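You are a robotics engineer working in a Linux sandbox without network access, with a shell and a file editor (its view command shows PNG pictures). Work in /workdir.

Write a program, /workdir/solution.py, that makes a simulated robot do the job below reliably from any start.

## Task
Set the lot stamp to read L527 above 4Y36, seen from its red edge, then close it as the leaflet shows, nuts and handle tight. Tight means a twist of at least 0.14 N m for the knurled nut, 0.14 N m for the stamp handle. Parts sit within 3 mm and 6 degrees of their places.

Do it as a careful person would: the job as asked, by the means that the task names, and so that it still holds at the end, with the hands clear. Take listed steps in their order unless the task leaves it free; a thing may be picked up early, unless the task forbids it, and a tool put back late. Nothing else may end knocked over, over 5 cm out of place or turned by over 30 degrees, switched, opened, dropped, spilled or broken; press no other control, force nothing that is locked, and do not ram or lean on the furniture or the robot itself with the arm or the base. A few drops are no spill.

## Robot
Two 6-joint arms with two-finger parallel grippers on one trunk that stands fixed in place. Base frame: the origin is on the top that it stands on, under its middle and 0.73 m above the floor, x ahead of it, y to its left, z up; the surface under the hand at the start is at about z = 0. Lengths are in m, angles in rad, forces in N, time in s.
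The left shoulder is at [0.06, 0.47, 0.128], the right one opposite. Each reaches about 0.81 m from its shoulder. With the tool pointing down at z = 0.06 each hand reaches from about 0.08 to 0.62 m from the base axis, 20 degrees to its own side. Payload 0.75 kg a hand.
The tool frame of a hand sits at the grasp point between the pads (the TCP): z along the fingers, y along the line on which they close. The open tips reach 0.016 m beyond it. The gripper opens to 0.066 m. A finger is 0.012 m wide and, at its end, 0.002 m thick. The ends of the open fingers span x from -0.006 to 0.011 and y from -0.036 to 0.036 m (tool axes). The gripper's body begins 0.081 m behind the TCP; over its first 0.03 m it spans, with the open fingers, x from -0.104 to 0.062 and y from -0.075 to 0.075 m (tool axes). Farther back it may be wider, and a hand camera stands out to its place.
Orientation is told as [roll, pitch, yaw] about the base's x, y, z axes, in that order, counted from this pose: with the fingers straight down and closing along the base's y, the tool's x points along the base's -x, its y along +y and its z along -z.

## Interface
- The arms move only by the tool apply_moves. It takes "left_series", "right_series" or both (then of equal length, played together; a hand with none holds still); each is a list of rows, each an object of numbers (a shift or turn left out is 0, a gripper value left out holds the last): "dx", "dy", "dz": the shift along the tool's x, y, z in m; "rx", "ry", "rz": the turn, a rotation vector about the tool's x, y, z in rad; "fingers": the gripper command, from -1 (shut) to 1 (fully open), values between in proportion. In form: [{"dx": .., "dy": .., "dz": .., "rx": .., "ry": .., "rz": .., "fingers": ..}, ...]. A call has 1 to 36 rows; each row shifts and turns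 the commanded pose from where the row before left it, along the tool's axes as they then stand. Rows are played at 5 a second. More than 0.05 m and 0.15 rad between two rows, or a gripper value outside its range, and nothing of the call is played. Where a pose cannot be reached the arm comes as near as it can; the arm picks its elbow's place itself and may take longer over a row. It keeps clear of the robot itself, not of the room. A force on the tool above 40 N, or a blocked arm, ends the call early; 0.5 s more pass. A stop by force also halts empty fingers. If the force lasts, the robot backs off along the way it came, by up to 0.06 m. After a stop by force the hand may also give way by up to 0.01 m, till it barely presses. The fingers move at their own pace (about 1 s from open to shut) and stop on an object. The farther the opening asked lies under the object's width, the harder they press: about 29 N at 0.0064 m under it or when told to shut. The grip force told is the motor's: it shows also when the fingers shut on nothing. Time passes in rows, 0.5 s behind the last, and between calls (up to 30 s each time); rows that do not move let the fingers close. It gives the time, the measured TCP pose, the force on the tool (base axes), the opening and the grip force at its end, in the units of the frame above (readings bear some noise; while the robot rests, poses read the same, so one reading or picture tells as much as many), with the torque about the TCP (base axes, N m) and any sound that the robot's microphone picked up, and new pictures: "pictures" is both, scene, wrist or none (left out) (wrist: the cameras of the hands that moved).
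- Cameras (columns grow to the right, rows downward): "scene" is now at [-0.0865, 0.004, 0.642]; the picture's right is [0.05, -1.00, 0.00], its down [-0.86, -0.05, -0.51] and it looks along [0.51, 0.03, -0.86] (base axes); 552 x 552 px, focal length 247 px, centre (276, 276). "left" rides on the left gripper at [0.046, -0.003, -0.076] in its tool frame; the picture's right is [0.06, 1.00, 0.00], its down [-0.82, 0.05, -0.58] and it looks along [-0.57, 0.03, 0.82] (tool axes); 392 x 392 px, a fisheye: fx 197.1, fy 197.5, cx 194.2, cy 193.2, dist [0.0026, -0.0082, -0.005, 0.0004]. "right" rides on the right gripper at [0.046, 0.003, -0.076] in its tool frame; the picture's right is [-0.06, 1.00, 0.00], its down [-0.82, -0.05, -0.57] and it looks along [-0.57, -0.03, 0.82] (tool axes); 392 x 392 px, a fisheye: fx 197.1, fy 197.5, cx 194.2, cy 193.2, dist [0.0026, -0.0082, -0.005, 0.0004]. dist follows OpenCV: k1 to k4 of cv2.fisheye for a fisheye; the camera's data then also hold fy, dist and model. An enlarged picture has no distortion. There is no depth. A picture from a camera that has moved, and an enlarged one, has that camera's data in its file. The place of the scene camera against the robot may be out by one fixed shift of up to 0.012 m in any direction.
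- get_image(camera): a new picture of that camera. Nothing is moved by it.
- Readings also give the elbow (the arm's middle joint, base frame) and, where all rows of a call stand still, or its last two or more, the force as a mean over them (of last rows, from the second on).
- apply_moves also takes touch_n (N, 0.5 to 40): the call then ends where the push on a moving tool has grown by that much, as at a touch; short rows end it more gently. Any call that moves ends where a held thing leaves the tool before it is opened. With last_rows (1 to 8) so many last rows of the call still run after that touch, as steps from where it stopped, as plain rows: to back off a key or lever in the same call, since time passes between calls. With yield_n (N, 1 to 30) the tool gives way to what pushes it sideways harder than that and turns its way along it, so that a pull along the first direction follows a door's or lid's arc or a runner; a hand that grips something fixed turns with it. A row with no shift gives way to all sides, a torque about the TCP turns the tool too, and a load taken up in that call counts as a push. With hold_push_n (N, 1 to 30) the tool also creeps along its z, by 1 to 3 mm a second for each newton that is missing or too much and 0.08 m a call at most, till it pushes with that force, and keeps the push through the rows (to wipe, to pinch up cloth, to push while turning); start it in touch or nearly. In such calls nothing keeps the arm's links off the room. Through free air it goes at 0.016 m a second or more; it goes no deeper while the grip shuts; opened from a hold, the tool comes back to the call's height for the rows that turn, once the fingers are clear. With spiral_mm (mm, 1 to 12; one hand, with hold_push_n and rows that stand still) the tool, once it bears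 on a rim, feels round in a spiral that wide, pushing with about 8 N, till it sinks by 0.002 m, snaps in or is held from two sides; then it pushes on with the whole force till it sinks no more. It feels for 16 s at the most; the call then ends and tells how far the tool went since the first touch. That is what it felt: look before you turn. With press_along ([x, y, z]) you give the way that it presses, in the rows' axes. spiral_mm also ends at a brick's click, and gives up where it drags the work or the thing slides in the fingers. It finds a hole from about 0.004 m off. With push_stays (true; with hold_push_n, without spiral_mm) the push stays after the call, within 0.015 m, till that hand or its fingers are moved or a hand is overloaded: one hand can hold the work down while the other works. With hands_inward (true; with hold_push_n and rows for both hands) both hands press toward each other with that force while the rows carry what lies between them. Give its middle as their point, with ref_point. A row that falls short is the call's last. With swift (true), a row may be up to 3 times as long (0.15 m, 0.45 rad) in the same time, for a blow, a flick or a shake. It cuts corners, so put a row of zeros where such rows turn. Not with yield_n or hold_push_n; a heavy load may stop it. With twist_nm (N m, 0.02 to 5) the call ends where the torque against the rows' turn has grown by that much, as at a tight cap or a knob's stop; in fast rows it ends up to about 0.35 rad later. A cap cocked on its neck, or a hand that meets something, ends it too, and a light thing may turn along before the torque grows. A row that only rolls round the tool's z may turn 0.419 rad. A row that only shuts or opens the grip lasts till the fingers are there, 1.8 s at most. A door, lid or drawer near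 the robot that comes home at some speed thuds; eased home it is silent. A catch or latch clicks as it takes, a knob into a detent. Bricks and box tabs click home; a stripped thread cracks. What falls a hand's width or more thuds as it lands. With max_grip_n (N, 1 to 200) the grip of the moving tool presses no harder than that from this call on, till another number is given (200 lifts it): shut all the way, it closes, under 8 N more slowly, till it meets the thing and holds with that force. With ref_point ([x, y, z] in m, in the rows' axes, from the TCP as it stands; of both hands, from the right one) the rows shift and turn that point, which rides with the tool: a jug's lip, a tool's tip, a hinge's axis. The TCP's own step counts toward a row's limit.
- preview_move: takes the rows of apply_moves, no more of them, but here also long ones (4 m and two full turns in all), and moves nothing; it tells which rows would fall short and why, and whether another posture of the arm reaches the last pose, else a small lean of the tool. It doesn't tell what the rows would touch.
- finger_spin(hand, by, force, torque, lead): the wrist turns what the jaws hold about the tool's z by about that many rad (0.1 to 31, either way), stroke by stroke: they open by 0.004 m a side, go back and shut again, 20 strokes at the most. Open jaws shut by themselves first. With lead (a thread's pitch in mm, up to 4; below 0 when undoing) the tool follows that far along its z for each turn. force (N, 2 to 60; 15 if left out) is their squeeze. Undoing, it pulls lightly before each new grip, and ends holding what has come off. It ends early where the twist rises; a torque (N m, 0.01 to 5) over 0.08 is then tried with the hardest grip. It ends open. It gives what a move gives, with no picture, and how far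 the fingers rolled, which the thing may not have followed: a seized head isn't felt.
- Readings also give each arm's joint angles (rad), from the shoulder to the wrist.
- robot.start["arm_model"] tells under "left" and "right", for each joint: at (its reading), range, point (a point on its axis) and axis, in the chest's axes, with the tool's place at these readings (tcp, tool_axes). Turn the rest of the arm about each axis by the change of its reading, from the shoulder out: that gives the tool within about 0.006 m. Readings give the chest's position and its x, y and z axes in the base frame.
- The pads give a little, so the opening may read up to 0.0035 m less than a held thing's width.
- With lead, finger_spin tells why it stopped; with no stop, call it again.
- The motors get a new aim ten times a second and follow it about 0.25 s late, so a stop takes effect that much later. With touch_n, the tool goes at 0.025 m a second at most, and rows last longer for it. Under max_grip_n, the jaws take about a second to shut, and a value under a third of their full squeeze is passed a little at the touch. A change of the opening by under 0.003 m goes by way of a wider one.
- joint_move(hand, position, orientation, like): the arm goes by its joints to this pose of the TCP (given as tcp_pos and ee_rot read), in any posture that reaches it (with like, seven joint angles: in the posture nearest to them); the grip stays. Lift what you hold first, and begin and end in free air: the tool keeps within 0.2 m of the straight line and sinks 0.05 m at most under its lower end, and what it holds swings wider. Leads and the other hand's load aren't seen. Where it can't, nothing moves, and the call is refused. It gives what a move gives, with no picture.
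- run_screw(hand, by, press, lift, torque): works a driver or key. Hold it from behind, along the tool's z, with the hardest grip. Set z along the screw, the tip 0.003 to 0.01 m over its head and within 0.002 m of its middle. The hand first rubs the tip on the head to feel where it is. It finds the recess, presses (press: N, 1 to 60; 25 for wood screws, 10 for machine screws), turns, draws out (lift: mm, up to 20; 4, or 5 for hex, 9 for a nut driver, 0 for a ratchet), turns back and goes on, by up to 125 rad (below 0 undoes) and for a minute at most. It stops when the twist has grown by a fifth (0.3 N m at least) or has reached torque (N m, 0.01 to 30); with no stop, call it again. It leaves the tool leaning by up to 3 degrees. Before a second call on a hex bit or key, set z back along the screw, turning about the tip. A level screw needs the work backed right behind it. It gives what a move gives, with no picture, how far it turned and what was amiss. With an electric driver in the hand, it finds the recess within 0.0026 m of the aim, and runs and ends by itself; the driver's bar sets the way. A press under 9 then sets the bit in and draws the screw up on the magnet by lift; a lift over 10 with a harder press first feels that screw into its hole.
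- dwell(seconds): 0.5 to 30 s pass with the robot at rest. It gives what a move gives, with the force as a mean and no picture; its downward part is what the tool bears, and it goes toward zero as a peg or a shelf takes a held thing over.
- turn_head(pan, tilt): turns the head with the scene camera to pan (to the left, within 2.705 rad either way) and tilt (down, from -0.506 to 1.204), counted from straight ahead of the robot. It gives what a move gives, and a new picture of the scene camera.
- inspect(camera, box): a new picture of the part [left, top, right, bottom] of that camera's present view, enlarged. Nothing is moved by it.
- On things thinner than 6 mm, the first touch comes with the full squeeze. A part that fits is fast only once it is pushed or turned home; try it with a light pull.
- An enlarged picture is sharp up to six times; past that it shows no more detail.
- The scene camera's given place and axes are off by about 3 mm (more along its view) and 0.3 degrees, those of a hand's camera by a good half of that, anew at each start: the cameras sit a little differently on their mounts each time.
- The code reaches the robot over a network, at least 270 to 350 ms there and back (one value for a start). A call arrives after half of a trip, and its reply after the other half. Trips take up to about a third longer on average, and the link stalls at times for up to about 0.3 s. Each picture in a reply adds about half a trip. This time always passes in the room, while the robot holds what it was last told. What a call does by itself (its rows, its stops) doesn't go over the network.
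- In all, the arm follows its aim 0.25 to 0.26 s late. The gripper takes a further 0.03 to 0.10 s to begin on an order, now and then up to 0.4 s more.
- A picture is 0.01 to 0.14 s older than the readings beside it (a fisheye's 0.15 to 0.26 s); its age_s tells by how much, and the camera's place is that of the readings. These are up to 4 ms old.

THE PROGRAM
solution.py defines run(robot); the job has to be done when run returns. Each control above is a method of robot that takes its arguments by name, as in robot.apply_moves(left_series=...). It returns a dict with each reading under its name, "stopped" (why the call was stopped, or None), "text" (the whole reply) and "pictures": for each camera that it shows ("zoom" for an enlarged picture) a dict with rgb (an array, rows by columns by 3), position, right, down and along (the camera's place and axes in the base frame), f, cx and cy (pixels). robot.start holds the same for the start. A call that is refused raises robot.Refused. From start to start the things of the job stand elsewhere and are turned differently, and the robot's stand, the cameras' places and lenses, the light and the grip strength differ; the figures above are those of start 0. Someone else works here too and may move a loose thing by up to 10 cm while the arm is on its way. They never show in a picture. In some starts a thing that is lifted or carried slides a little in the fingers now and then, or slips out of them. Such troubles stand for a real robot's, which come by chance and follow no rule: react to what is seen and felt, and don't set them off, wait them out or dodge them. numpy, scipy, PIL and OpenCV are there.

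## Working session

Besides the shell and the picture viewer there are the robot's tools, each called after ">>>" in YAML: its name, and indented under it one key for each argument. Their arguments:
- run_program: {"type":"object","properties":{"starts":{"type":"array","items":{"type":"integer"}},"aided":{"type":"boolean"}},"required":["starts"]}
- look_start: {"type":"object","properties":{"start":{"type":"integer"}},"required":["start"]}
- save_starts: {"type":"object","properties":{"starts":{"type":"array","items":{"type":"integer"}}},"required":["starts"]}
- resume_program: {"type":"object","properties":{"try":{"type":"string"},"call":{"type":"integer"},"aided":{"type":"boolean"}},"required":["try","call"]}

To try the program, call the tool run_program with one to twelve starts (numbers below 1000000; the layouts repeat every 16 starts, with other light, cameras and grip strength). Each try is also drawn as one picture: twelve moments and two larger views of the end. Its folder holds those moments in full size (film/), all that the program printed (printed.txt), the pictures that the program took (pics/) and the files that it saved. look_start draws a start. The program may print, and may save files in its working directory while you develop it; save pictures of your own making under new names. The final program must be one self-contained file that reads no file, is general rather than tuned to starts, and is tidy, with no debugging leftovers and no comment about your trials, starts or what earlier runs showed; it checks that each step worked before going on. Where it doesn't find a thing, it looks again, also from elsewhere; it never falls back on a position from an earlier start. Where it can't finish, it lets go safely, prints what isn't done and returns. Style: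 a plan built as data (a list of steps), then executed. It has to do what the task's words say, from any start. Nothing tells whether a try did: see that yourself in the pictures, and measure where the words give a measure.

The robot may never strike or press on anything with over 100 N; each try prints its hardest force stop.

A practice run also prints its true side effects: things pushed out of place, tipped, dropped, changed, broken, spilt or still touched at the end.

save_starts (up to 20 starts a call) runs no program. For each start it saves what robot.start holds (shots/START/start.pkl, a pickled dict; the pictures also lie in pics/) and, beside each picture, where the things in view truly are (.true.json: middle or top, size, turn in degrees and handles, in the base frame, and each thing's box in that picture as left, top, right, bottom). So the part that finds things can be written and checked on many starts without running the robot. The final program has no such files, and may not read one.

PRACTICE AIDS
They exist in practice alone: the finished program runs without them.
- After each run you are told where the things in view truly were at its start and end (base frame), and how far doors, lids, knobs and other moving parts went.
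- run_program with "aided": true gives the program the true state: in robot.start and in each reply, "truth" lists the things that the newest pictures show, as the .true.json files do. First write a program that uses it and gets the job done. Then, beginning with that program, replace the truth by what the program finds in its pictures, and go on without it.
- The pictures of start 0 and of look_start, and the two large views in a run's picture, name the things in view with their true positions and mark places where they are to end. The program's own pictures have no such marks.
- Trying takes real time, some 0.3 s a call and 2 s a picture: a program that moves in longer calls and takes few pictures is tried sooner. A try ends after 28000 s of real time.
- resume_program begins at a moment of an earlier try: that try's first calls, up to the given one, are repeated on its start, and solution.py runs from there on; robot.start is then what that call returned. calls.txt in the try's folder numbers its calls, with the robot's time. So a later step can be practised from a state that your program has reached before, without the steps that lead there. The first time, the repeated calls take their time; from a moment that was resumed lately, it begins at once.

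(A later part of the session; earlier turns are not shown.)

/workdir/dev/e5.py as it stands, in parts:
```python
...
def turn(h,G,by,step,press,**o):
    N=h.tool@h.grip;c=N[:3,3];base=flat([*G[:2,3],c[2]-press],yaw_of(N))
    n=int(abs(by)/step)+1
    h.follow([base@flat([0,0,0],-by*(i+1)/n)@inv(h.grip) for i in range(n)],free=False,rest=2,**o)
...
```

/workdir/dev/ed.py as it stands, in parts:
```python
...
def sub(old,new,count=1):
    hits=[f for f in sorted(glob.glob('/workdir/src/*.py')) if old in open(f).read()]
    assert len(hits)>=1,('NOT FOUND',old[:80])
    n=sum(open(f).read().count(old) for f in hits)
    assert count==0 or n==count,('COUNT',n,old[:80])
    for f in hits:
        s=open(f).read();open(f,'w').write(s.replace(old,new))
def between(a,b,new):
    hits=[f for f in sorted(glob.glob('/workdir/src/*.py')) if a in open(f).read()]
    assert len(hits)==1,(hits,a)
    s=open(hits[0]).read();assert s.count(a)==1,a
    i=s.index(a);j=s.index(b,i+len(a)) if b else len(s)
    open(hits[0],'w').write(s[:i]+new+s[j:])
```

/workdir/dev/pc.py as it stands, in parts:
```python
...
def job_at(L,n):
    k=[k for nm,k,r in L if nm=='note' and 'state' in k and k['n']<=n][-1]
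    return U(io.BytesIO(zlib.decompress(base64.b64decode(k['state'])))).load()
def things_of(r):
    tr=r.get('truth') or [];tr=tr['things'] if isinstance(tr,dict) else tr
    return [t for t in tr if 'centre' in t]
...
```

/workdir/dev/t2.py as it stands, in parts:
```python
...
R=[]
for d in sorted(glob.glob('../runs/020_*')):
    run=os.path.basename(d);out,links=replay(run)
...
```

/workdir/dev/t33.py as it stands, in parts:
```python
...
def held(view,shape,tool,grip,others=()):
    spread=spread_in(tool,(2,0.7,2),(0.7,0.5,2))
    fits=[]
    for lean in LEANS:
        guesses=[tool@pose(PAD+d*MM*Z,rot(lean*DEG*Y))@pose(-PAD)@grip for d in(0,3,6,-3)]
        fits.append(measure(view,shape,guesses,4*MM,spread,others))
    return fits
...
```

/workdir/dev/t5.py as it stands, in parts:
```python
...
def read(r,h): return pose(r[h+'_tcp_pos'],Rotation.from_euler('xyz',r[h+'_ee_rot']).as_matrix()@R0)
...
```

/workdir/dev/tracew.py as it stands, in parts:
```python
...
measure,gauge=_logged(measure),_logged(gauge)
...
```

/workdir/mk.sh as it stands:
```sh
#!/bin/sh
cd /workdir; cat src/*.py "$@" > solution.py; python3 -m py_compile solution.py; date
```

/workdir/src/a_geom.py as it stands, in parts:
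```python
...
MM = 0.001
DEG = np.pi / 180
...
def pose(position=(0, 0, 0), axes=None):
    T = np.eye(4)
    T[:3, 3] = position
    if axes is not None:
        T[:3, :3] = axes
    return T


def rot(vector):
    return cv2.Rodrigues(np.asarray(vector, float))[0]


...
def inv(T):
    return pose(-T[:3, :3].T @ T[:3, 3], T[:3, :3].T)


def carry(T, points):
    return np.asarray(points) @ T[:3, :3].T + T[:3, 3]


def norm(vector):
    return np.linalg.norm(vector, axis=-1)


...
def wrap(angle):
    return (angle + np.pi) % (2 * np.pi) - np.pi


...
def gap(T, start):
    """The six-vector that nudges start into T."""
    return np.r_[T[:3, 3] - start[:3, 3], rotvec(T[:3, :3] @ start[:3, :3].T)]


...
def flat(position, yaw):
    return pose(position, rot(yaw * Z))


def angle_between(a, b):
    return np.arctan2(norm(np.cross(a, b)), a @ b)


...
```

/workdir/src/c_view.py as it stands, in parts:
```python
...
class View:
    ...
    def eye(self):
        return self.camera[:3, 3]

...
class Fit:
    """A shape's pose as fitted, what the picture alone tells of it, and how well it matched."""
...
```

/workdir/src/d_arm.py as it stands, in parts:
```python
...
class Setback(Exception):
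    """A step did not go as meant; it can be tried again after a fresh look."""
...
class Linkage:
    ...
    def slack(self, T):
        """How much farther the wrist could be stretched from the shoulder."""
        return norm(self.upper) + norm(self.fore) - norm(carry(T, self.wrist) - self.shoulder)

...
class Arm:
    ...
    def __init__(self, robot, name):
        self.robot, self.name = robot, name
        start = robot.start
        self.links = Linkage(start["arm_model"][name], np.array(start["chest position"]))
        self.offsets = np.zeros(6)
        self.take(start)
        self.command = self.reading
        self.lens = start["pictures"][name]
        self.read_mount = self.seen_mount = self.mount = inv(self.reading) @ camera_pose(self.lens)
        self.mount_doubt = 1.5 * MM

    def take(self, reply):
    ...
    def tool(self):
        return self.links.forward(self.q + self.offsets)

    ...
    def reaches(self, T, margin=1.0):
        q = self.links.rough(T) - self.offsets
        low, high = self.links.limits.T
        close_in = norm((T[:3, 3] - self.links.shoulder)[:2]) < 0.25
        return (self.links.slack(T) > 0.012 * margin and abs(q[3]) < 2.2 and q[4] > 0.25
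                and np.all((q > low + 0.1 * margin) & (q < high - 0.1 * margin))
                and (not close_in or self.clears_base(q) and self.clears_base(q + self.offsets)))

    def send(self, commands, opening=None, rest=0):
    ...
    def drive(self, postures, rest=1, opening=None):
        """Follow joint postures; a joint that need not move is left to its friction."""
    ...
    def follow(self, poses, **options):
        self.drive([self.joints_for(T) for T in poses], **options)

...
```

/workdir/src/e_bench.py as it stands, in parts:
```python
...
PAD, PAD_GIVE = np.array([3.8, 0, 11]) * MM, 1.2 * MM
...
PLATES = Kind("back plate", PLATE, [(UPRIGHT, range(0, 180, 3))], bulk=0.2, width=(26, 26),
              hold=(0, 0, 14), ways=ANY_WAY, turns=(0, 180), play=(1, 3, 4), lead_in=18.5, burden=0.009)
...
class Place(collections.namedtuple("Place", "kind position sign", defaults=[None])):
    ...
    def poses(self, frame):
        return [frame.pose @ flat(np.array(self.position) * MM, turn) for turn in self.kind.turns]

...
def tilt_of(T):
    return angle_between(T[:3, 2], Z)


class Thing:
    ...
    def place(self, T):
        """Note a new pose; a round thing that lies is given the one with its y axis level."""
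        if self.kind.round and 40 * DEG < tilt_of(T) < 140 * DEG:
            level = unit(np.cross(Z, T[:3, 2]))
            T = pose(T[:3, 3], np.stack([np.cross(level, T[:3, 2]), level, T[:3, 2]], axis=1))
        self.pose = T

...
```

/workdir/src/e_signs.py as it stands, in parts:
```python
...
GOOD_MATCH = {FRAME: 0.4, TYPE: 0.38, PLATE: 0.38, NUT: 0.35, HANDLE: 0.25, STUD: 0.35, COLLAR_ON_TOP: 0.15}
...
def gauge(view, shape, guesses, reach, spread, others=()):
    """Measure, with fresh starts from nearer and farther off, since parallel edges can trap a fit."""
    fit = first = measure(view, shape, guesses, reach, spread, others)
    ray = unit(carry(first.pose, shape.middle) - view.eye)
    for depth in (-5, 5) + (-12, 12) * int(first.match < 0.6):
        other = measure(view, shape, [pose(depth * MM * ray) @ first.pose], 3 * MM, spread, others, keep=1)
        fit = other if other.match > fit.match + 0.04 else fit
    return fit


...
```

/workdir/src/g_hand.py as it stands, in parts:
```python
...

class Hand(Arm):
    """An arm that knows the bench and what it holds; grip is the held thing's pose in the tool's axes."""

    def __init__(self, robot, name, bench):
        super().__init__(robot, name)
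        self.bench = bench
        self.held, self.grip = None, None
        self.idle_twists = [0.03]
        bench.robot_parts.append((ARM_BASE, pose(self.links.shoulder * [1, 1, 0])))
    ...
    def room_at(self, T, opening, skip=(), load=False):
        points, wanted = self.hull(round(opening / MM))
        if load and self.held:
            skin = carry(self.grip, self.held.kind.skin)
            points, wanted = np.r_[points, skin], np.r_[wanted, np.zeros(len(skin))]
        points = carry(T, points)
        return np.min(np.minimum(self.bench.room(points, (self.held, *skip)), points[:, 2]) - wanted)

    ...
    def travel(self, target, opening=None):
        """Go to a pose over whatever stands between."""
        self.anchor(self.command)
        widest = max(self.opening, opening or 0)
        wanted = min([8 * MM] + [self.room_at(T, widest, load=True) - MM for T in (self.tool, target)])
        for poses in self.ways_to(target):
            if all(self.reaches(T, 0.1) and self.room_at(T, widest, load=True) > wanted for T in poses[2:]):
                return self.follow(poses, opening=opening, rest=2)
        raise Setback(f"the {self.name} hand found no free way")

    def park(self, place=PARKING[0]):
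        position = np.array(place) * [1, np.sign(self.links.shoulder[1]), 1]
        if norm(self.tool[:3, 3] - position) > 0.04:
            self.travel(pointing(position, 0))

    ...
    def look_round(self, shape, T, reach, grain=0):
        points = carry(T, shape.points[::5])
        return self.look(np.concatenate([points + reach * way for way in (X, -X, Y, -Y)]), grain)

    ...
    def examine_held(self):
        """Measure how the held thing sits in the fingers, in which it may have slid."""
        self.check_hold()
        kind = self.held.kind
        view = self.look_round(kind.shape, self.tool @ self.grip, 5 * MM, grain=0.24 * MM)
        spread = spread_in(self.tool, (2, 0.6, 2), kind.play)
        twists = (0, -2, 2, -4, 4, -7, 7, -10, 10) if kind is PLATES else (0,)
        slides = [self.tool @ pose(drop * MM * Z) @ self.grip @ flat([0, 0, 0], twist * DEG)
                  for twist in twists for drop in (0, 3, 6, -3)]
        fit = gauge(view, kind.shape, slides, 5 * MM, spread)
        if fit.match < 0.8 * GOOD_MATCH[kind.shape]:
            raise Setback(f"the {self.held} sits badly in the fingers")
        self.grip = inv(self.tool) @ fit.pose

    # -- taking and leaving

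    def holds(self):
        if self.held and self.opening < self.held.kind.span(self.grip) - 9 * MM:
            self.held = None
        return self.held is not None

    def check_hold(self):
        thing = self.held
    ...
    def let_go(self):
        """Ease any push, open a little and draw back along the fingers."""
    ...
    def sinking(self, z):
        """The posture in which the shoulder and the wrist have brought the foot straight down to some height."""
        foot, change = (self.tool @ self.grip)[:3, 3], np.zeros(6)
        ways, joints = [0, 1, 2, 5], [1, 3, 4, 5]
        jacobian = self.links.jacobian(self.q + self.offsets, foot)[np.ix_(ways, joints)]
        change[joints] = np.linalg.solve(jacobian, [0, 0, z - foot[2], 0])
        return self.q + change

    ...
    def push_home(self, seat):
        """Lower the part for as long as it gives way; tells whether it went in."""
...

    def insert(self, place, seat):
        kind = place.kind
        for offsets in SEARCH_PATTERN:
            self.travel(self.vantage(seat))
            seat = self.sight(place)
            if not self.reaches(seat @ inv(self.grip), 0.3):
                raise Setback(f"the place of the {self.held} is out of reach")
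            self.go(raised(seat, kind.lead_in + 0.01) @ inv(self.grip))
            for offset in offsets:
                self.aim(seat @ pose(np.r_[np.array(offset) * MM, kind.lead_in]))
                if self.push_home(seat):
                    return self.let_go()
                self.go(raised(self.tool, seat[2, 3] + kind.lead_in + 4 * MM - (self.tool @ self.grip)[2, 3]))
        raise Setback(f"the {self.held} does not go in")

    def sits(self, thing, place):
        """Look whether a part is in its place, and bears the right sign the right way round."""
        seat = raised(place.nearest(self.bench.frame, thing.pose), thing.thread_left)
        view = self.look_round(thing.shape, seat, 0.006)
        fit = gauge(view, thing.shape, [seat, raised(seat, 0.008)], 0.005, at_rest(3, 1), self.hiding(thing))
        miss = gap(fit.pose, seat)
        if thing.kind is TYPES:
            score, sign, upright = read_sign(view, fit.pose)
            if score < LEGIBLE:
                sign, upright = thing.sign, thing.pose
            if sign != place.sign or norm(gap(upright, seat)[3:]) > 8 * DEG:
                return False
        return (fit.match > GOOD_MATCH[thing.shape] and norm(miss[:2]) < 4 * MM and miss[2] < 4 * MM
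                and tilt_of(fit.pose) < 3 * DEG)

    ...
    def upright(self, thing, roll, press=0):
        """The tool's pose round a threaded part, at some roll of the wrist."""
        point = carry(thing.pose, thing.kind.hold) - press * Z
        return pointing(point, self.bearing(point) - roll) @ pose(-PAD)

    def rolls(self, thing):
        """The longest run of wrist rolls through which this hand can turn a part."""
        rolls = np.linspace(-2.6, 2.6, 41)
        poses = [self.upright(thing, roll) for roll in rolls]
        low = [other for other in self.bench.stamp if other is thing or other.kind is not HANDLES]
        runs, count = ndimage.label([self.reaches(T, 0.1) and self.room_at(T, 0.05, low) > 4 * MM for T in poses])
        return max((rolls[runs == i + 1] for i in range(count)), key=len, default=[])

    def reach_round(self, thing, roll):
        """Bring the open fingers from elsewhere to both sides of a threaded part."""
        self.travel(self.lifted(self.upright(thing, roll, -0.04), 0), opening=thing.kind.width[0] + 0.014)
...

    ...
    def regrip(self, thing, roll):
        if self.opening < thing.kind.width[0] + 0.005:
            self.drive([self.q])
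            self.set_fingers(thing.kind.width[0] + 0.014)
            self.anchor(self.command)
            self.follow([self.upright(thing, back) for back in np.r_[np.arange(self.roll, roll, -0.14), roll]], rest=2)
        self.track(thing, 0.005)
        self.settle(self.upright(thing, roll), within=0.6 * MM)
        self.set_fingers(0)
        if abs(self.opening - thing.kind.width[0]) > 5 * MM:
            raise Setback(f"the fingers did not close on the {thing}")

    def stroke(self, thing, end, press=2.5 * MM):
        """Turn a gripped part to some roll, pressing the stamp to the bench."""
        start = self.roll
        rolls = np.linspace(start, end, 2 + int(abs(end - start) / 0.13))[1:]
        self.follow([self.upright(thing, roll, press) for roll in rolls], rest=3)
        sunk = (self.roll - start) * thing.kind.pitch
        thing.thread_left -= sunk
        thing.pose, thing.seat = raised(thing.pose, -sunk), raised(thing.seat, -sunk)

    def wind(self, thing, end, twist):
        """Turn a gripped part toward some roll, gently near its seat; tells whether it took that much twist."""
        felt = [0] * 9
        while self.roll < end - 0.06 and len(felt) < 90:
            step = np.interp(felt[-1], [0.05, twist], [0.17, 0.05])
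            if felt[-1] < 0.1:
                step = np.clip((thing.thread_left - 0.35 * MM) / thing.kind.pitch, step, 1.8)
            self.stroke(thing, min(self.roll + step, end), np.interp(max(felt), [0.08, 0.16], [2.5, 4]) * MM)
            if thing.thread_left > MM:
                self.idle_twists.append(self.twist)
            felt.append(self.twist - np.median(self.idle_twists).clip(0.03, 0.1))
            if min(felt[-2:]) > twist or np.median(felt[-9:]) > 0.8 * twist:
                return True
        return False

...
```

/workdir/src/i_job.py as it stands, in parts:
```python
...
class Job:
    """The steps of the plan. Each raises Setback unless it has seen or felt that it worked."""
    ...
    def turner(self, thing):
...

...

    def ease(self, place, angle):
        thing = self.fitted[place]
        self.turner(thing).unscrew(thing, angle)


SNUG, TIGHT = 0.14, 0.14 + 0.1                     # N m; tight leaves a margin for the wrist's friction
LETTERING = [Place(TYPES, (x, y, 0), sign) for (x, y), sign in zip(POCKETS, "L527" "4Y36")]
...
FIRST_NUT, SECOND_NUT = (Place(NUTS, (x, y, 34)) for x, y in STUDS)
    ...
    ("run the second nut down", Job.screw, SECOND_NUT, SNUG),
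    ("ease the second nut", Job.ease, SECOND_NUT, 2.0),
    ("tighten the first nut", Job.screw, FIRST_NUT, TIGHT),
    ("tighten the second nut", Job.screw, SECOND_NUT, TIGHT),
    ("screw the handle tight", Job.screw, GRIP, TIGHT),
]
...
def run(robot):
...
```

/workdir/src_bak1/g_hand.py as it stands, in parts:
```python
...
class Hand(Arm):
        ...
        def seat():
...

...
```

View /tmp/a.png

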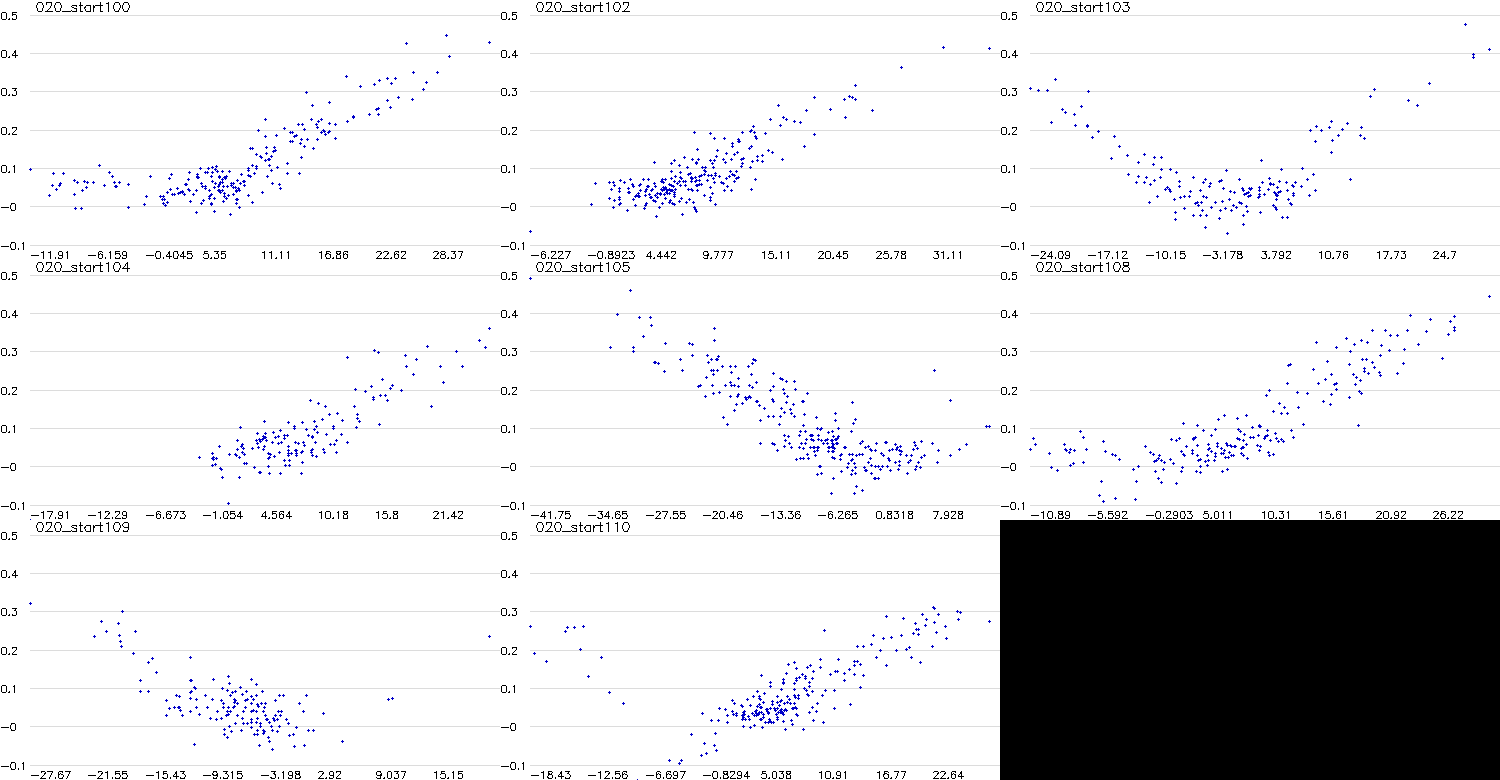

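```bash
cd /workdir/dev; cat > tw.py <<'E'
from pc import *
def curves(run,titles=('run the second','ease','tighten','screw the handle')):
    L=log(run);T=[(k['n'],k['title']) for nm,k,r in L if nm=='note' and 'title' in k]+[(1e9,'')]
    for (a,title),(b,_) in zip(T,T[1:]):
        if not title.startswith(titles):continue
        J=job_at(L,a);name='handle' if 'handle' in title else 'nut';out=[];prev=None
        for nm,k,r in L:
            if nm!='apply_moves' or not a<r['n']<=b:continue
            h=J.hands['right_series' in k];h.take(r);p=carry(h.tool,PAD)
            t=min([t for t in things_of(r) if name in t['name']],key=lambda t:norm(p-t['centre']),default=None)
            f=[t for t in things_of(r) if 'back' in t['name']]
            if t is None or not f or h.opening>(0.023 if name=='nut' else 0.039):
                prev=None
                if out and out[-1]!='|':out.append('|')
                continue
            cur=(h.roll,(f[0]['yaw']-t['yaw'])*DEG)
            if prev is None:p0=p
            elif abs(cur[0]-prev[0])>0.008:out.append('%.0f/%.0f:%.0f(%.1f x%.0f)'%((cur[0]-prev[0])/DEG,wrap(cur[1]-prev[1])/DEG,h.twist*100,h.opening/MM-19*(1+(name!='nut')),(p-p0)@h.tool[:3,0]/MM))
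            prev=cur
        print(run[9:],title[:18],' '.join(out[-9:]))
if __name__=='__main__':
    for d in sorted(glob.glob('../runs/%s*'%sys.argv[1])):curves(os.path.basename(d),tuple(sys.argv[2:]))
E
python3 tw.py 020 tighten "run the second" | grep -v "^109"
```

```text
100 run the second nut | 10/0:0(1.5 x1) 9/0:7(0.8 x2) 8/1:28(0.8 x2) 2/1:17(1.1 x2) 2/0:13(1.1 x2) 5/1:19(1.8 x1) 2/0:22(1.8 x2) |
100 tighten the first  2/1:21(1.5 x-1) 4/0:23(1.8 x-1) 4/0:19(1.8 x-1) 6/0:2(2.1 x-1) 10/0:-1(1.5 x-1) 10/0:3(0.8 x-1) 9/0:34(1.1 x-2) 1/0:43(1.1 x-2) |
100 tighten the second 6/6:18(0.8 x-0) 6/5:17(0.8 x-0) 6/6:22(0.8 x0) 4/4:26(0.8 x-0) 2/1:26(0.8 x0) 2/3:21(0.8 x0) 3/3:35(0.8 x0) 1/1:45(0.8 x0) |
102 run the second nut 6/5:12(0.4 x-0) 6/6:12(0.4 x-0) 6/6:15(0.4 x-0) 4/5:16(0.4 x-0) 4/3:18(0.4 x-0) 2/2:15(0.4 x-0) 4/5:13(0.4 x-0) 5/5:19(0.4 x-0) |
102 tighten the first  7/3:42(0.7 x0) 2/2:12(0.7 x0) 8/8:13(0.7 x0) 7/7:16(0.7 x0) 6/7:12(0.7 x0) 7/7:13(0.7 x0) 6/6:36(0.7 x-0) 1/1:41(0.7 x-1) |
102 tighten the second 9/9:20(0.7 x-0) 5/5:18(0.7 x-0) 5/5:16(0.7 x-0) 6/6:23(0.7 x-1) 3/3:22(0.7 x-1) 3/4:25(0.7 x-1) 3/1:23(0.7 x-1) 3/4:28(0.7 x-1) |
103 run the second nut 6/5:16(1.8 x-1) 4/4:8(1.8 x-1) 9/4:13(1.8 x-2) 7/0:8(1.8 x-2) 10/0:-7(1.0 x-2) 9/4:13(0.5 x-2) 6/6:18(0.5 x-2) 2/2:21(0.5 x-2) |
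103 tighten the first  8/7:13(0.5 x-1) 7/7:22(0.5 x-1) 4/3:20(0.5 x-1) 5/5:30(0.5 x-1) 2/2:24(0.8 x-1) 3/2:21(0.8 x-1) 4/4:33(0.8 x-1) 2/1:30(0.8 x-1) |
103 tighten the second 9/6:18(0.5 x-0) 6/6:21(0.5 x0) 4/3:24(0.5 x0) 3/3:25(0.5 x0) 3/3:26(0.8 x0) 2/2:31(0.8 x0) 2/2:30(0.8 x0) |
104 run the second nut 8/8:10(0.5 x2) 8/8:12(0.5 x2) 6/6:16(0.5 x2) 4/4:12(0.5 x2) 7/7:16(0.5 x1) 4/3:12(0.5 x1) 7/7:20(0.5 x1) 2/1:22(0.6 x1) |
104 tighten the first  9/-1:10(1.8 x0) 9/0:2(1.2 x-0) 9/1:17(0.5 x-0) 6/3:30(0.7 x-0) 2/2:30(0.7 x-0) |
104 tighten the second 9/0:3(1.6 x2) 10/0:-10(0.7 x2) 8/0:31(0.8 x2) 1/0:36(0.9 x2) |
105 run the second nut 9/9:6(1.9 x0) 9/10:5(1.9 x-0) 9/8:10(2.1 x-0) 7/3:10(2.1 x-1) 8/1:3(1.8 x-0) 10/0:-1(1.0 x-1) 9/3:17(0.6 x-0) 3/1:25(0.6 x-1) |
105 tighten the first  6/6:17(0.8 x2) 7/6:17(0.8 x2) 7/7:16(0.8 x2) 7/7:17(0.8 x1) 7/6:14(0.8 x1) 8/9:15(0.8 x1) 6/2:49(1.2 x1) 2/1:39(1.2 x1) |
105 tighten the second 6/6:24(0.8 x2) 5/5:17(0.8 x2) 7/7:26(0.8 x2) 4/2:23(0.8 x2) 5/4:22(0.8 x2) 6/6:9(0.8 x2) 9/8:36(0.9 x2) 2/1:32(0.9 x2) |
108 run the second nut 8/8:5(0.6 x0) 8/7:30(0.6 x0) | 10/0:4(0.6 x0) 9/0:28(0.8 x-0) 2/1:18(1.1 x0) 2/0:28(1.1 x0) 1/1:28(1.3 x0) |
108 tighten the first  5/5:22(0.6 x-0) 4/4:22(0.6 x-0) 4/3:23(0.8 x-1) 4/4:27(0.8 x-1) 2/2:32(0.8 x-0) 2/1:28(0.8 x-0) 2/2:34(0.8 x-0) 2/1:27(0.8 x-0) |
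108 tighten the second 3/3:27(0.6 x-1) 3/3:20(0.6 x-1) 5/5:18(0.6 x-1) 5/6:20(0.6 x-0) 5/5:20(0.6 x-0) 5/4:25(0.6 x-0) 3/3:25(0.6 x-0) 3/3:24(0.6 x-0) |
110 run the second nut 10/0:2(1.4 x0) 9/2:14(0.8 x1) 5/4:14(0.8 x1) 5/5:21(0.8 x1) 2/2:15(0.8 x1) 5/5:15(0.8 x1) 4/4:20(0.8 x1) 2/2:21(0.8 x1) |
110 tighten the first  6/6:25(0.8 x-1) 3/2:20(0.8 x-1) 5/6:12(0.8 x-1) 8/5:13(1.1 x-1) 7/4:27(1.4 x-2) 2/0:25(1.7 x-2) 3/0:31(1.7 x-2) 2/0:31(1.7 x-3) |
110 tighten the second 9/0:-7(0.8 x4) 9/1:20(0.5 x4) 4/4:26(0.5 x5) 2/0:26(0.8 x5) 2/1:19(0.8 x5) 5/1:26(1.1 x6) 2/0:25(1.1 x6) 2/1:26(1.4 x6) |
111 run the second nut 8/8:14(0.3 x1) 5/5:10(0.3 x1) 8/7:16(0.3 x0) 3/3:18(0.6 x1) 2/3:16(0.6 x1) 3/2:13(0.6 x1) 5/5:15(0.6 x1) 4/3:23(0.6 x1) |
111 tighten the first  6/6:19(0.6 x1) 5/5:21(0.6 x1) 4/4:27(0.6 x1) 2/1:25(0.6 x1) 3/3:22(0.6 x1) 4/3:24(0.6 x1) 3/3:25(0.6 x1) 2/2:42(0.6 x1) |
111 tighten the second 8/0:34(1.4 x-0) 3/0:17(1.7 x-0) 6/0:15(1.7 x-1) 7/0:11(1.7 x-1) 9/0:-3(0.9 x-0) 8/0:26(0.3 x-1) 1/0:35(0.3 x-1) 1/0:39(0.6 x-1) |
96 run the second nut 5/5:9(0.2 x-1) 9/9:10(0.2 x-1) 9/9:10(0.2 x-1) 9/8:12(0.2 x-1) 7/7:13(0.4 x-1) 6/6:14(0.2 x-1) 5/5:20(0.4 x-1) 2/2:19(0.4 x-1) |
96 tighten the first  4/4:27(1.3 x0) 2/2:25(1.3 x0) 3/2:18(1.3 x1) 5/6:22(1.5 x0) 4/3:23(1.5 x0) 3/3:17(1.5 x0) 6/6:28(1.5 x0) 2/1:26(1.5 x0) |
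96 tighten the second 8/0:38(1.0 x1) 2/0:32(1.0 x1) |
```

```bash
cd /workdir/dev; sed -i 's/out\[-9:\]/out[-int(os.environ.get("N",9)):]/' tw.py; N=16 python3 tw.py 020 "screw the handle" | sed 's/([^)]*)//g'; cat > t1.py <<'E'
from pc import *
for d in sorted(glob.glob('../runs/020_*')):
    run=os.path.basename(d);L=log(run);out=[];f=f0=None
    for nm,k,r in L+[('note',{'title':'end'},{})]:
        c=[t for t in things_of(r) if 'frame' in t['name']]
        if c:f=c[0];f0=f0 or f
        if nm=='note' and 'title' in k and k['title'].split()[0] in('put','run','ease','tighten','screw','end') or nm=='note' and k.get('title')=='probe 0':
            out.append('%s %.0f/%.0f'%(k['title'][:4],wrap((f['yaw']-f0['yaw'])*DEG)/DEG,norm(np.array(f['centre'])-f0['centre'])/MM))
    print(run,' | '.join(out))
E
python3 t1.py; cp t1.py creep.py; sed -i "s#'../runs/020_\*'#'../runs/%s_*'%sys.argv[1]#" creep.py
```

```text
100 screw the handle t 10/9:10 9/9:8 10/10:4 10/10:5 9/9:2 10/10:6 10/9:2 9/10:7 9/9:23 4/4:22 4/4:24 3/3:31 2/1:24 3/3:33 1/1:39 |
102 screw the handle t 103/102:7 46/46:5 10/9:2 10/10:5 10/9:6 9/10:4 9/8:3 10/10:6 10/9:7 9/10:3 9/8:7 9/8:19 6/5:27 2/2:29 2/2:32 |
103 screw the handle t 45/45:4 9/10:10 9/9:7 10/9:6 9/10:5 10/9:4 10/10:7 10/10:3 9/9:5 10/10:4 9/9:7 9/8:5 9/8:24 3/3:31 2/2:32 |
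104 screw the handle t 45/45:8 9/9:6 9/9:7 9/10:6 10/9:5 10/10:3 10/10:2 9/9:4 10/10:7 9/9:6 9/10:14 7/7:20 5/5:23 4/4:29 2/1:33 |
105 screw the handle t 10/10:5 10/9:10 10/10:7 10/9:2 10/10:6 10/9:9 10/10:3 10/10:9 9/9:15 7/7:12 8/8:32 2/2:28 2/2:28 2/2:29 1/0:40 |
108 screw the handle t 9/9:7 9/9:5 10/10:2 9/9:8 10/10:6 9/9:7 9/9:6 9/10:5 9/9:7 10/10:9 9/8:14 7/7:23 4/4:27 2/2:32 2/2:30 |
110 screw the handle t 9/10:6 9/9:5 9/9:1 10/10:4 9/9:7 10/10:6 10/10:2 10/9:5 9/10:11 8/7:16 6/6:25 3/3:29 2/1:24 3/2:30 2/2:28 |
111 screw the handle t 10/10:5 10/9:9 9/10:3 10/10:9 10/9:5 9/9:8 10/10:5 9/9:4 9/10:15 6/6:25 3/3:20 4/4:25 3/3:27 2/1:30 2/2:30 |
96 screw the handle t 46/46:9 10/9:4 9/10:4 10/9:11 9/9:8 10/10:8 9/9:7 9/10:5 9/9:9 9/9:17 6/5:28 2/2:26 2/3:25 3/2:27 2/2:32 |
020_start100 put  0/0 | run  0/0 | run  -1/0 | ease 0/2 | tigh 0/2 | tigh 0/1 | scre 0/2 | prob 0/2 | end 0/3
020_start102 put  0/0 | run  0/0 | run  0/1 | ease -1/1 | tigh -1/1 | tigh -1/1 | scre -1/1 | prob -6/9 | end -7/8
020_start103 put  0/0 | run  0/0 | run  -2/3 | ease -3/2 | tigh -3/2 | tigh -3/2 | scre -4/2 | prob -5/2 | end -6/2
020_start104 put  0/0 | run  0/0 | run  0/2 | ease 1/1 | tigh 1/1 | tigh 1/1 | scre 1/1 | prob 1/1 | end 1/1
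020_start105 put  0/0 | run  0/0 | run  2/8 | ease 0/9 | tigh 0/9 | tigh -1/9 | scre -2/7 | prob -2/7 | end -2/7
020_start106 put  0/0 | run  0/0 | end 0/0
020_start108 put  0/0 | run  0/0 | run  -1/2 | ease -3/1 | tigh -3/1 | tigh -3/1 | scre -4/1 | prob -7/6 | end -7/6
020_start109 put  0/0 | run  0/0 | run  -1/0 | ease -5/4 | tigh -2/10 | end -26/10
020_start110 put  0/0 | run  0/0 | run  0/2 | ease -1/2 | tigh -1/2 | tigh -1/2 | scre -6/8 | prob -6/8 | end -6/8
020_start111 put  0/0 | run  0/0 | run  0/0 | ease -3/3 | tigh -2/2 | tigh -2/3 | scre -2/3 | prob -3/3 | end -3/3
020_start96 put  0/0 | run  0/0 | run  -1/1 | ease 0/3 | tigh 0/3 | tigh 0/3 | scre 0/3 | prob 0/4 | end 0/3
```

```bash
cd /workdir; cp -r src src_bak4; cd dev; cat ed.py; cat > e1.py <<'E'
from ed import *
sub('d_arm','''        close_in = norm((T[:3, 3] - self.links.shoulder)[:2]) < 0.25
        return (self.links.slack(T) > 0.012 * margin and abs(q[3]) < 2.2 and q[4] > 0.25
''','''        close_in = norm((T[:3, 3] - self.links.shoulder)[:2]) < 0.25
        ahead, aside, _ = carry(T, self.links.wrist) * np.sign(self.links.shoulder)
        round_mast = ahead < 0.06 and aside < 0.1
        return (self.links.slack(T) > 0.012 * margin and abs(q[3]) < 2.2 and q[4] > 0.25 and not round_mast
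''')
sub('d_arm','''carry(T, self.links.wrist) * np.sign(self.links.shoulder)''','''carry(T, self.links.wrist) * self.mirror''')
sub('d_arm','''        self.offsets = np.zeros(6)
        self.take(start)''','''        self.mirror = np.array([1, np.sign(self.links.shoulder[1]), 1])
        self.offsets = np.zeros(6)
        self.take(start)''')
sub('g_hand','''np.array(place) * [1, np.sign(self.links.shoulder[1]), 1]''','''self.mirror * place''')
sub('g_hand','''            if all(self.reaches(T, 0.1) and self.room_at(T, widest, load=True) > wanted for T in poses[2:]):
''','''            regained = list(itertools.dropwhile(lambda T: not self.reaches(T, 0.1), poses))
            if (regained and all(self.reaches(T, 0.1) for T in regained[2:])
                    and all(self.room_at(T, widest, load=True) > wanted for T in poses[2:])):
''')
sub('e_signs','''    fit = first = measure(view, shape, guesses, reach, spread, others)
    ray =''','''    fit = first = measure(view, shape, guesses, reach, spread, others)
    if fit.match < 0.6:
        fit = first = measure(view, shape, guesses, reach, spread, others, keep=8)
    ray =''')
between('g_hand','''        twists = (0, -2''','''    # -- taking and leaving''','''        twists = (0, -2, 2, -4, 4, -7, 7, -10, 10) if kind is PLATES else (0,)
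        fit = Fit(self.tool @ self.grip)
        for pitch in (0, 10, -10, 20, -20, 30, -30, 40, -40):
            if fit.match < 1.45 * GOOD_MATCH[kind.shape]:
                swung = pose(PAD, rot(pitch * DEG * Y)) @ pose(-PAD) @ self.grip
                slides = [self.tool @ pose(drop * MM * Z) @ swung @ flat([0, 0, 0], twist * DEG)
                          for twist in twists for drop in (0, 3, 6, -3)]
                other = gauge(view, kind.shape, slides, 5 * MM, spread)
                fit = other if other.match > fit.match + 0.06 else fit
        if fit.match > 0.8 * GOOD_MATCH[kind.shape]:
            self.grip = inv(self.tool) @ fit.pose
        if fit.match <= 0.8 * GOOD_MATCH[kind.shape] or angle_between(fit.pose[:3, 2], before[:3, 2]) > 15 * DEG:
            raise Setback(f"the {self.held} sits badly in the fingers")

''')
sub('g_hand','''        kind = self.held.kind
        view = self.look_round(kind.shape, self.tool @ self.grip, 5 * MM, grain=0.24 * MM)''','''        kind, before = self.held.kind, self.tool @ self.grip
        view = self.look_round(kind.shape, before, 5 * MM, grain=0.24 * MM)''')
sub('g_hand','''        fit = Fit(self.tool @ self.grip)
''','''        fit = Fit(before)
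''')
sub('g_hand','''    def insert(self, place, seat):''','''    def wriggle(self, seat):
        """Twist the held plate to and fro under a light push, for as long as it hangs on the studs."""
        for _ in range(3):
            if gap(self.tool @ self.grip, seat)[2] > 2 * MM:
                posture, roll = self.sinking(seat[2, 3] - MM), 1.5 * DEG * np.eye(6)[5]
                self.drive([posture + way * roll for way in (1, 1, -1, -1, 1, 1, -1, -1, 0)])

    def insert(self, place, seat):''')
sub('g_hand','''                if self.push_home(seat):
                    return self.let_go()''','''                if self.push_home(seat):
                    if kind is PLATES:
                        self.wriggle(seat)
                    return self.let_go()''')
sub('g_hand','''        return (fit.match > GOOD_MATCH[thing.shape] and norm(miss[:2]) < 4 * MM and miss[2] < 4 * MM
                and tilt_of(fit.pose) < 3 * DEG)''','''        return (fit.match > GOOD_MATCH[thing.shape] and norm(miss[:2]) < 4 * MM and tilt_of(fit.pose) < 3 * DEG
                and miss[2] < (2.4 if thing.kind is PLATES else 4) * MM)''')
s=open('../src/g_hand.py').read()
s=s[:s.index('    def wind(self')]+'''    def centred(self, thing):
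        """Whether the fingers are still at the middle of a part. They roll off one that does not turn."""
        return abs((carry(self.tool, PAD) - thing.pose[:3, 3]) @ self.tool[:3, 0]) < 3 * MM

    def wind(self, thing, end, twist, felt):
        """Turn a gripped part toward some roll, gently where it resists; tells whether it takes that much twist."""
        step = 0.1
        for _ in range(90):
            if took(felt, twist) or self.roll > end - 0.06:
                break
            brisk = min((thing.thread_left - 0.35 * MM) / thing.kind.pitch, 3 * step, 1.5) * (felt[-1] < 0.1)
            step = max(brisk, np.interp(felt[-1], [0.05, twist], [0.17, 0.05]))
            self.stroke(thing, min(self.roll + step, end), np.interp(max(felt[-9:]), [0.08, 0.16], [2.5, 4]) * MM)
            if thing.thread_left > MM:
                self.idle_twists.append(self.twist)
            felt.append(self.twist - np.median(self.idle_twists).clip(0.03, 0.1))
            if not self.centred(thing):
                break
        return took(felt, twist)

    def screw(self, thing, place, twist, short):
        """Turn a part down, stroke by stroke, till it takes some twist or is that far short of its seat."""
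        kind, rolls, felt, jams = thing.kind, self.rolls(thing), [0], 0
        self.reach_round(thing, rolls[0])
        for _ in range(int(3 * kind.thread / kind.pitch / np.ptp(rolls))):
            self.regrip(thing, rolls[0])
            seen = thing.seat[2, 3] - place.position[2] * MM
            thing.thread_left = min(kind.thread, np.clip(thing.thread_left, seen - 1.6 * MM, seen + MM))
            tight = self.wind(thing, min(rolls[-1], rolls[0] + (thing.thread_left - short) / kind.pitch), twist, felt)
            if tight and thing.thread_left > 1.5 * MM:
                self.unwind(thing, rolls[0])
                felt, jams = [0], jams + 1
            elif tight or thing.thread_left < short + 0.05 * MM:
                return self.let_go()
            if jams > 1:
                break
        raise Setback(f"the {thing} does not screw down")

    def unwind(self, thing, end):
        for step in (0.15, 0.15, 0.3, 0.4, 0.5, 0.5, 1, 1, 1.5):
            if self.roll > end + 0.06 and self.centred(thing):
                self.stroke(thing, max(end, self.roll - step))

    def unscrew(self, thing, angle):
        rolls, wanted = self.rolls(thing), thing.thread_left + angle * thing.kind.pitch
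        start = min(max(self.roll, rolls[0] + angle), rolls[-1])
        self.reach_round(thing, start)
        for _ in range(4):
            left = (wanted - thing.thread_left) / thing.kind.pitch
            if left > 0.3:
                self.regrip(thing, start)
                self.unwind(thing, max(rolls[0], start - left))
        self.let_go()
'''
open('../src/g_hand.py','w').write(s)
sub('g_hand','''class Hand(Arm):''','''def took(felt, twist):
    """Whether readings bear out a twist. A single one does not: a thread may catch, and the fingers may slip."""
    return np.sum(np.array(felt[-25:]) > twist) >= 5 or np.sum(np.array(felt) > 0.8 * twist) >= 13


class Hand(Arm):''')
sub('g_hand','''            self.follow([self.upright(thing, back) for back in np.r_[np.arange(self.roll, roll, -0.14), roll]], rest=2)
''','''            self.follow(self.rolling(thing, roll), rest=2)
''')
sub('g_hand','''        rolls = np.linspace(start, end, 2 + int(abs(end - start) / 0.13))[1:]
        self.follow([self.upright(thing, roll, press) for roll in rolls], rest=3)
''','''        self.follow(self.rolling(thing, end, press), rest=3)
''')
sub('g_hand','''    def rolls(self, thing):''','''    def rolling(self, thing, end, press=0):
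        rolls = np.linspace(self.roll, end, 2 + int(abs(end - self.roll) / 0.13))[1:]
        return [self.upright(thing, roll, press) for roll in rolls]

    def rolls(self, thing):''')
between('i_job','''    def ease(self''','''SNUG, TIGHT''','''    def relieve(self, place, other):
        """Ease the other nut, which levers the plate up against this one, and then tighten this one."""
        thing = self.fit(other)
        self.turner(thing).unscrew(thing, 2.0)
        self.screw(place, TIGHT)


''')
sub('i_job','''    ("ease the second nut", Job.ease, SECOND_NUT, 2.0),
    ("tighten the first nut", Job.screw, FIRST_NUT, TIGHT),
    ("tighten the second nut", Job.screw, SECOND_NUT, TIGHT),
''','''    ("ease the second nut and tighten the first", Job.relieve, FIRST_NUT, SECOND_NUT),
    ("tighten the second nut", Job.screw, SECOND_NUT, TIGHT),
    ("tighten the first nut once more", Job.screw, FIRST_NUT, TIGHT),
''')
sub('i_job','''SNUG, TIGHT = 0.14, 0.14 + 0.1 ''','''SNUG, TIGHT = 0.11, 0.14 + 0.1 ''')
E
python3 e1.py; cd ..; ./mk.sh dev/logw.py dev/tracew.py; grep -n "examine_held" -A24 src/g_hand.py | head -34; grep -n "def relieve" -B6 -A10 src/i_job.py; cat dev/kin.py
```

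```text
import glob
def sub(old,new,count=1):
    hits=[f for f in sorted(glob.glob('/workdir/src/*.py')) if old in open(f).read()]
    assert len(hits)>=1,('NOT FOUND',old[:80])
    n=sum(open(f).read().count(old) for f in hits)
    assert count==0 or n==count,('COUNT',n,old[:80])
    for f in hits:
        s=open(f).read();open(f,'w').write(s.replace(old,new))
def between(a,b,new):
    hits=[f for f in sorted(glob.glob('/workdir/src/*.py')) if a in open(f).read()]
    assert len(hits)==1,(hits,a)
    s=open(hits[0]).read();assert s.count(a)==1,a
    i=s.index(a);j=s.index(b,i+len(a)) if b else len(s)
    open(hits[0],'w').write(s[:i]+new+s[j:])
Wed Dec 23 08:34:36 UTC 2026
166:    def examine_held(self):
167-        """Measure how the held thing sits in the fingers, in which it may have slid."""
168-        self.check_hold()
169-        kind = self.held.kind
170-        view = self.look_round(kind.shape, self.tool @ self.grip, 5 * MM, grain=0.24 * MM)
171-        spread = spread_in(self.tool, (2, 0.6, 2), kind.play)
172-        twists = (0, -2, 2, -4, 4, -7, 7, -10, 10) if kind is PLATES else (0,)
173-        slides = [self.tool @ pose(drop * MM * Z) @ self.grip @ flat([0, 0, 0], twist * DEG)
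174-                  for twist in twists for drop in (0, 3, 6, -3)]
175-        fit = gauge(view, kind.shape, slides, 5 * MM, spread)
176-        if fit.match < 0.8 * GOOD_MATCH[kind.shape]:
177-            raise Setback(f"the {self.held} sits badly in the fingers")
178-        self.grip = inv(self.tool) @ fit.pose
179-
180-    # -- taking and leaving
181-
182-    def holds(self):
183-        if self.held and self.opening < self.held.kind.span(self.grip) - 9 * MM:
184-            self.held = None
185-        return self.held is not None
186-
187-    def check_hold(self):
188-        thing = self.held
189-        if not self.holds():
190-            raise Setback(f"the {thing} has left the fingers")
--
238:            self.examine_held()
239-        self.go(raised(T, 0.007) @ inv(self.grip), step=0.008)
240-        self.go(raised(T, -0.003) @ inv(self.grip), step=0.003)
241-        self.check_hold()
242-        thing = self.held
243-        self.let_go()
244-        thing.place(T)
245-        thing.seen_by = self if thing.kind is not TYPES or thing.sign else None
import sys,time
import lib,sv
from sv import *
SRC={**{int(r.split('start')[1])%16:r for r in RUNS},**{s:f'005_start{s}' for s in (1,3,5,13)}}
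try: SRC.update(json.load(open('/workdir/dev/more.json')))
except Exception: pass
class Kin:
    class Refused(Exception):pass
    def __init__(s):
        s.start=log('015_start32')[0][2];s.r=dict(s.start,stopped=None,text="");s.t=0;s.n=0;s.p=0
        s.A={n:Arm(s,n) for n in('left','right')}
    def put(s,n):
        A=s.A[n];T=A.links.forward(A.q);s.r=dict(s.r);s.r[n+'_tcp_pos']=T[:3,3];s.r[n+'_ee_rot']=Rotation.from_matrix(T[:3,:3]@DOWN).as_euler('xyz');s.r[n+'_gripper_width']=A.opening;return s.r
    def joint_move(s,hand,position,orientation,like):
        s.n+=1;s.t+=1.1
        A=s.A[hand];A.command=pose(position,Rotation.from_euler('xyz',orientation).as_matrix()@DOWN);return s.put(hand)
    def apply_moves(s,left_series=None,right_series=None,twist_nm=None):
        n='left' if left_series else 'right';A=s.A[n];s.n+=1;s.t+=.9;s.r['stopped']=None;f=sys._getframe(1);thing=None
        while f:
            if f.f_code.co_name in('pick','regrip','stroke'):thing=f.f_locals['thing'];span=f.f_locals.get('span',thing.kind.width[0]);break
            f=f.f_back
        q0=A.q
        for row in left_series or right_series:
            v=np.array([row.get(a,0) for a in ("dx", "dy", "dz", "rx", "ry", "rz")]);s.t+=.2
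            if v.any():
                A.command=A.command@nudged(np.eye(4),v);q=A.links.inverse(A.command);r=0
                if norm(gap(A.links.forward(q),A.command))>1e-3 or (q<A.links.limits[:,0]).any() or (q>A.links.limits[:,1]).any():print('      LIMIT',q)
                A.q=np.clip(A.q,q-A.lead(A.q,np.ones(6)),q-A.lead(A.q,-np.ones(6)))
            if 'fingers' in row:A.opening=(row['fingers']+1)*.033 if row['fingers']>-1 else span-.0014
            if twist_nm and thing.thread_left-abs(A.q[5]-q0[5])*thing.kind.pitch<0:s.r['stopped']='torque grew';A.command=A.links.forward(A.q);break
        s.r[n+'_wrist_torque']=[0,0,.33 if thing and f.f_code.co_name=='stroke' and thing.thread_left<-.00005 else 0]
        return s.put(n)
def test(k,verbose):
    r=SRC.get(k) or SRC[str(k)]
    if r.startswith('005'):old(r)
    R=Kin();G=vars(lib);real={n:G[n] for n in('measure','refine','recognise','read_sign')};out=[]
    G['overhead']=lambda robot:top(r)
    class V:
        def __init__(s,h):s.camera=h.tool@h.mount;R.p+=1
        def project(s,p):return p
        eye=np.ones(3)
    Hand.look=lambda h,p,g=0:V(h);Hand.find_fingers=lambda h:True
    J=Job(R)
    def rec(view,kind,p,*a):
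        t=min(J.bench.things,key=lambda t:norm(t.middle-p));sg=t.sign
        if kind is TYPES and sg is None and tilt_of(t.pose)<.3:sg=[c for c in 'L5274Y36' if c not in [x.sign for x in J.bench.things]][-1]
        return Thing(kind,t.pose,.9,sg,.9*bool(sg))
    fl=Router.first_leg
    def first_leg(s,goals):
        t=time.time();g=fl(s,goals);ln=lambda T:round(180-tilt_of(T@inv(g.grip))/DEG)
        out.append('%s:%s%s%s%s%s'%(s.thing.sign or s.kind.name[:3],g.hand.name[0].upper(),'' if g.fitting else '>(%.2f %.2f)'%tuple(g.target[:2,3]),'/%d,%d'%(ln(s.thing.pose),ln(g.target)) if ln(s.thing.pose)+ln(g.target)>8 else '',' s%d'%(g.side_room/MM) if g.side_room<.007 else '',' %.0fs'%(time.time()-t) if time.time()-t>2 else ''));return g
    Router.first_leg=first_leg
    def cal(h,sightings,prior,spread):h.ns=len(sightings);return prior,0
    Hand.calibrate=cal
    t0=time.time()
    try:
        for i,(title,action,*a) in enumerate(PLAN):
            action(J,*a)
            if verbose:print(title,round(R.t),R.n,R.p,round(time.time()-t0))
            if i==1:
                if os.environ.get('FLIP'):
                    for t in J.bench.things:
                        if t.kind is NUTS or t.sign=='3':t.pose=t.pose@pose((t.shape.high[2]+t.kind.skin[:,2].min())*Z,rot(np.pi*X))
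                G['measure']=lambda v,s,g,*a,**k:Fit(g[0],None,.8,300);G['refine']=lambda v,s,T,*a,**k:Fit(T,None,.8,300);G['recognise']=rec
                G['read_sign']=lambda v,T:(.9,min(J.bench.things,key=lambda t:norm(t.pose[:3,3]-T[:3,3])).sign,T)
            if action is Job.screw and 'tighten' not in title:out.append('%s%.1f'%(J.out.name[0],np.ptp(J.out.rolls(J.fitted[a[0]]))))
        for h in J.hands:h.park();h.park(PARKING[1]);h.park()
    except Setback as e:out.append('FAIL %s: %s'%(title,e))
    print(k,'views',[getattr(h,'ns',0) for h in J.hands],'t%d calls %d pics %d cpu %d'%(R.t,R.n,R.p,time.time()-t0),' | '.join(out),flush=True)
    G.update(real);Router.first_leg=fl
    return J
if __name__=='__main__':
    for a in sys.argv[1:]:test(int(a),len(sys.argv)==2)Traceback (most recent call last):
  File "/workdir/dev/e1.py", line 2, in <module>
    sub('d_arm','''        close_in = norm((T[:3, 3] - self.links.shoulder)[:2]) < 0.25
    ~~~^^^^^^^^^^^^^^^^^^^^^^^^^^^^^^^^^^^^^^^^^^^^^^^^^^^^^^^^^^^^^^^^^^^^^^^^^^^^^^^^
            return (self.links.slack(T) > 0.012 * margin and abs(q[3]) < 2.2 and q[4] > 0.25
            ^^^^^^^^^^^^^^^^^^^^^^^^^^^^^^^^^^^^^^^^^^^^^^^^^^^^^^^^^^^^^^^^^^^^^^^^^^^^^^^^
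    ...<3 lines>...
            return (self.links.slack(T) > 0.012 * margin and abs(q[3]) < 2.2 and q[4] > 0.25 and not round_mast
            ^^^^^^^^^^^^^^^^^^^^^^^^^^^^^^^^^^^^^^^^^^^^^^^^^^^^^^^^^^^^^^^^^^^^^^^^^^^^^^^^^^^^^^^^^^^^^^^^^^^
    ''')
    ^^^^
  File "/workdir/dev/ed.py", line 4, in sub
    assert len(hits)>=1,('NOT FOUND',old[:80])
           ^^^^^^^^^^^^
AssertionError: ('NOT FOUND', 'd_arm')
```

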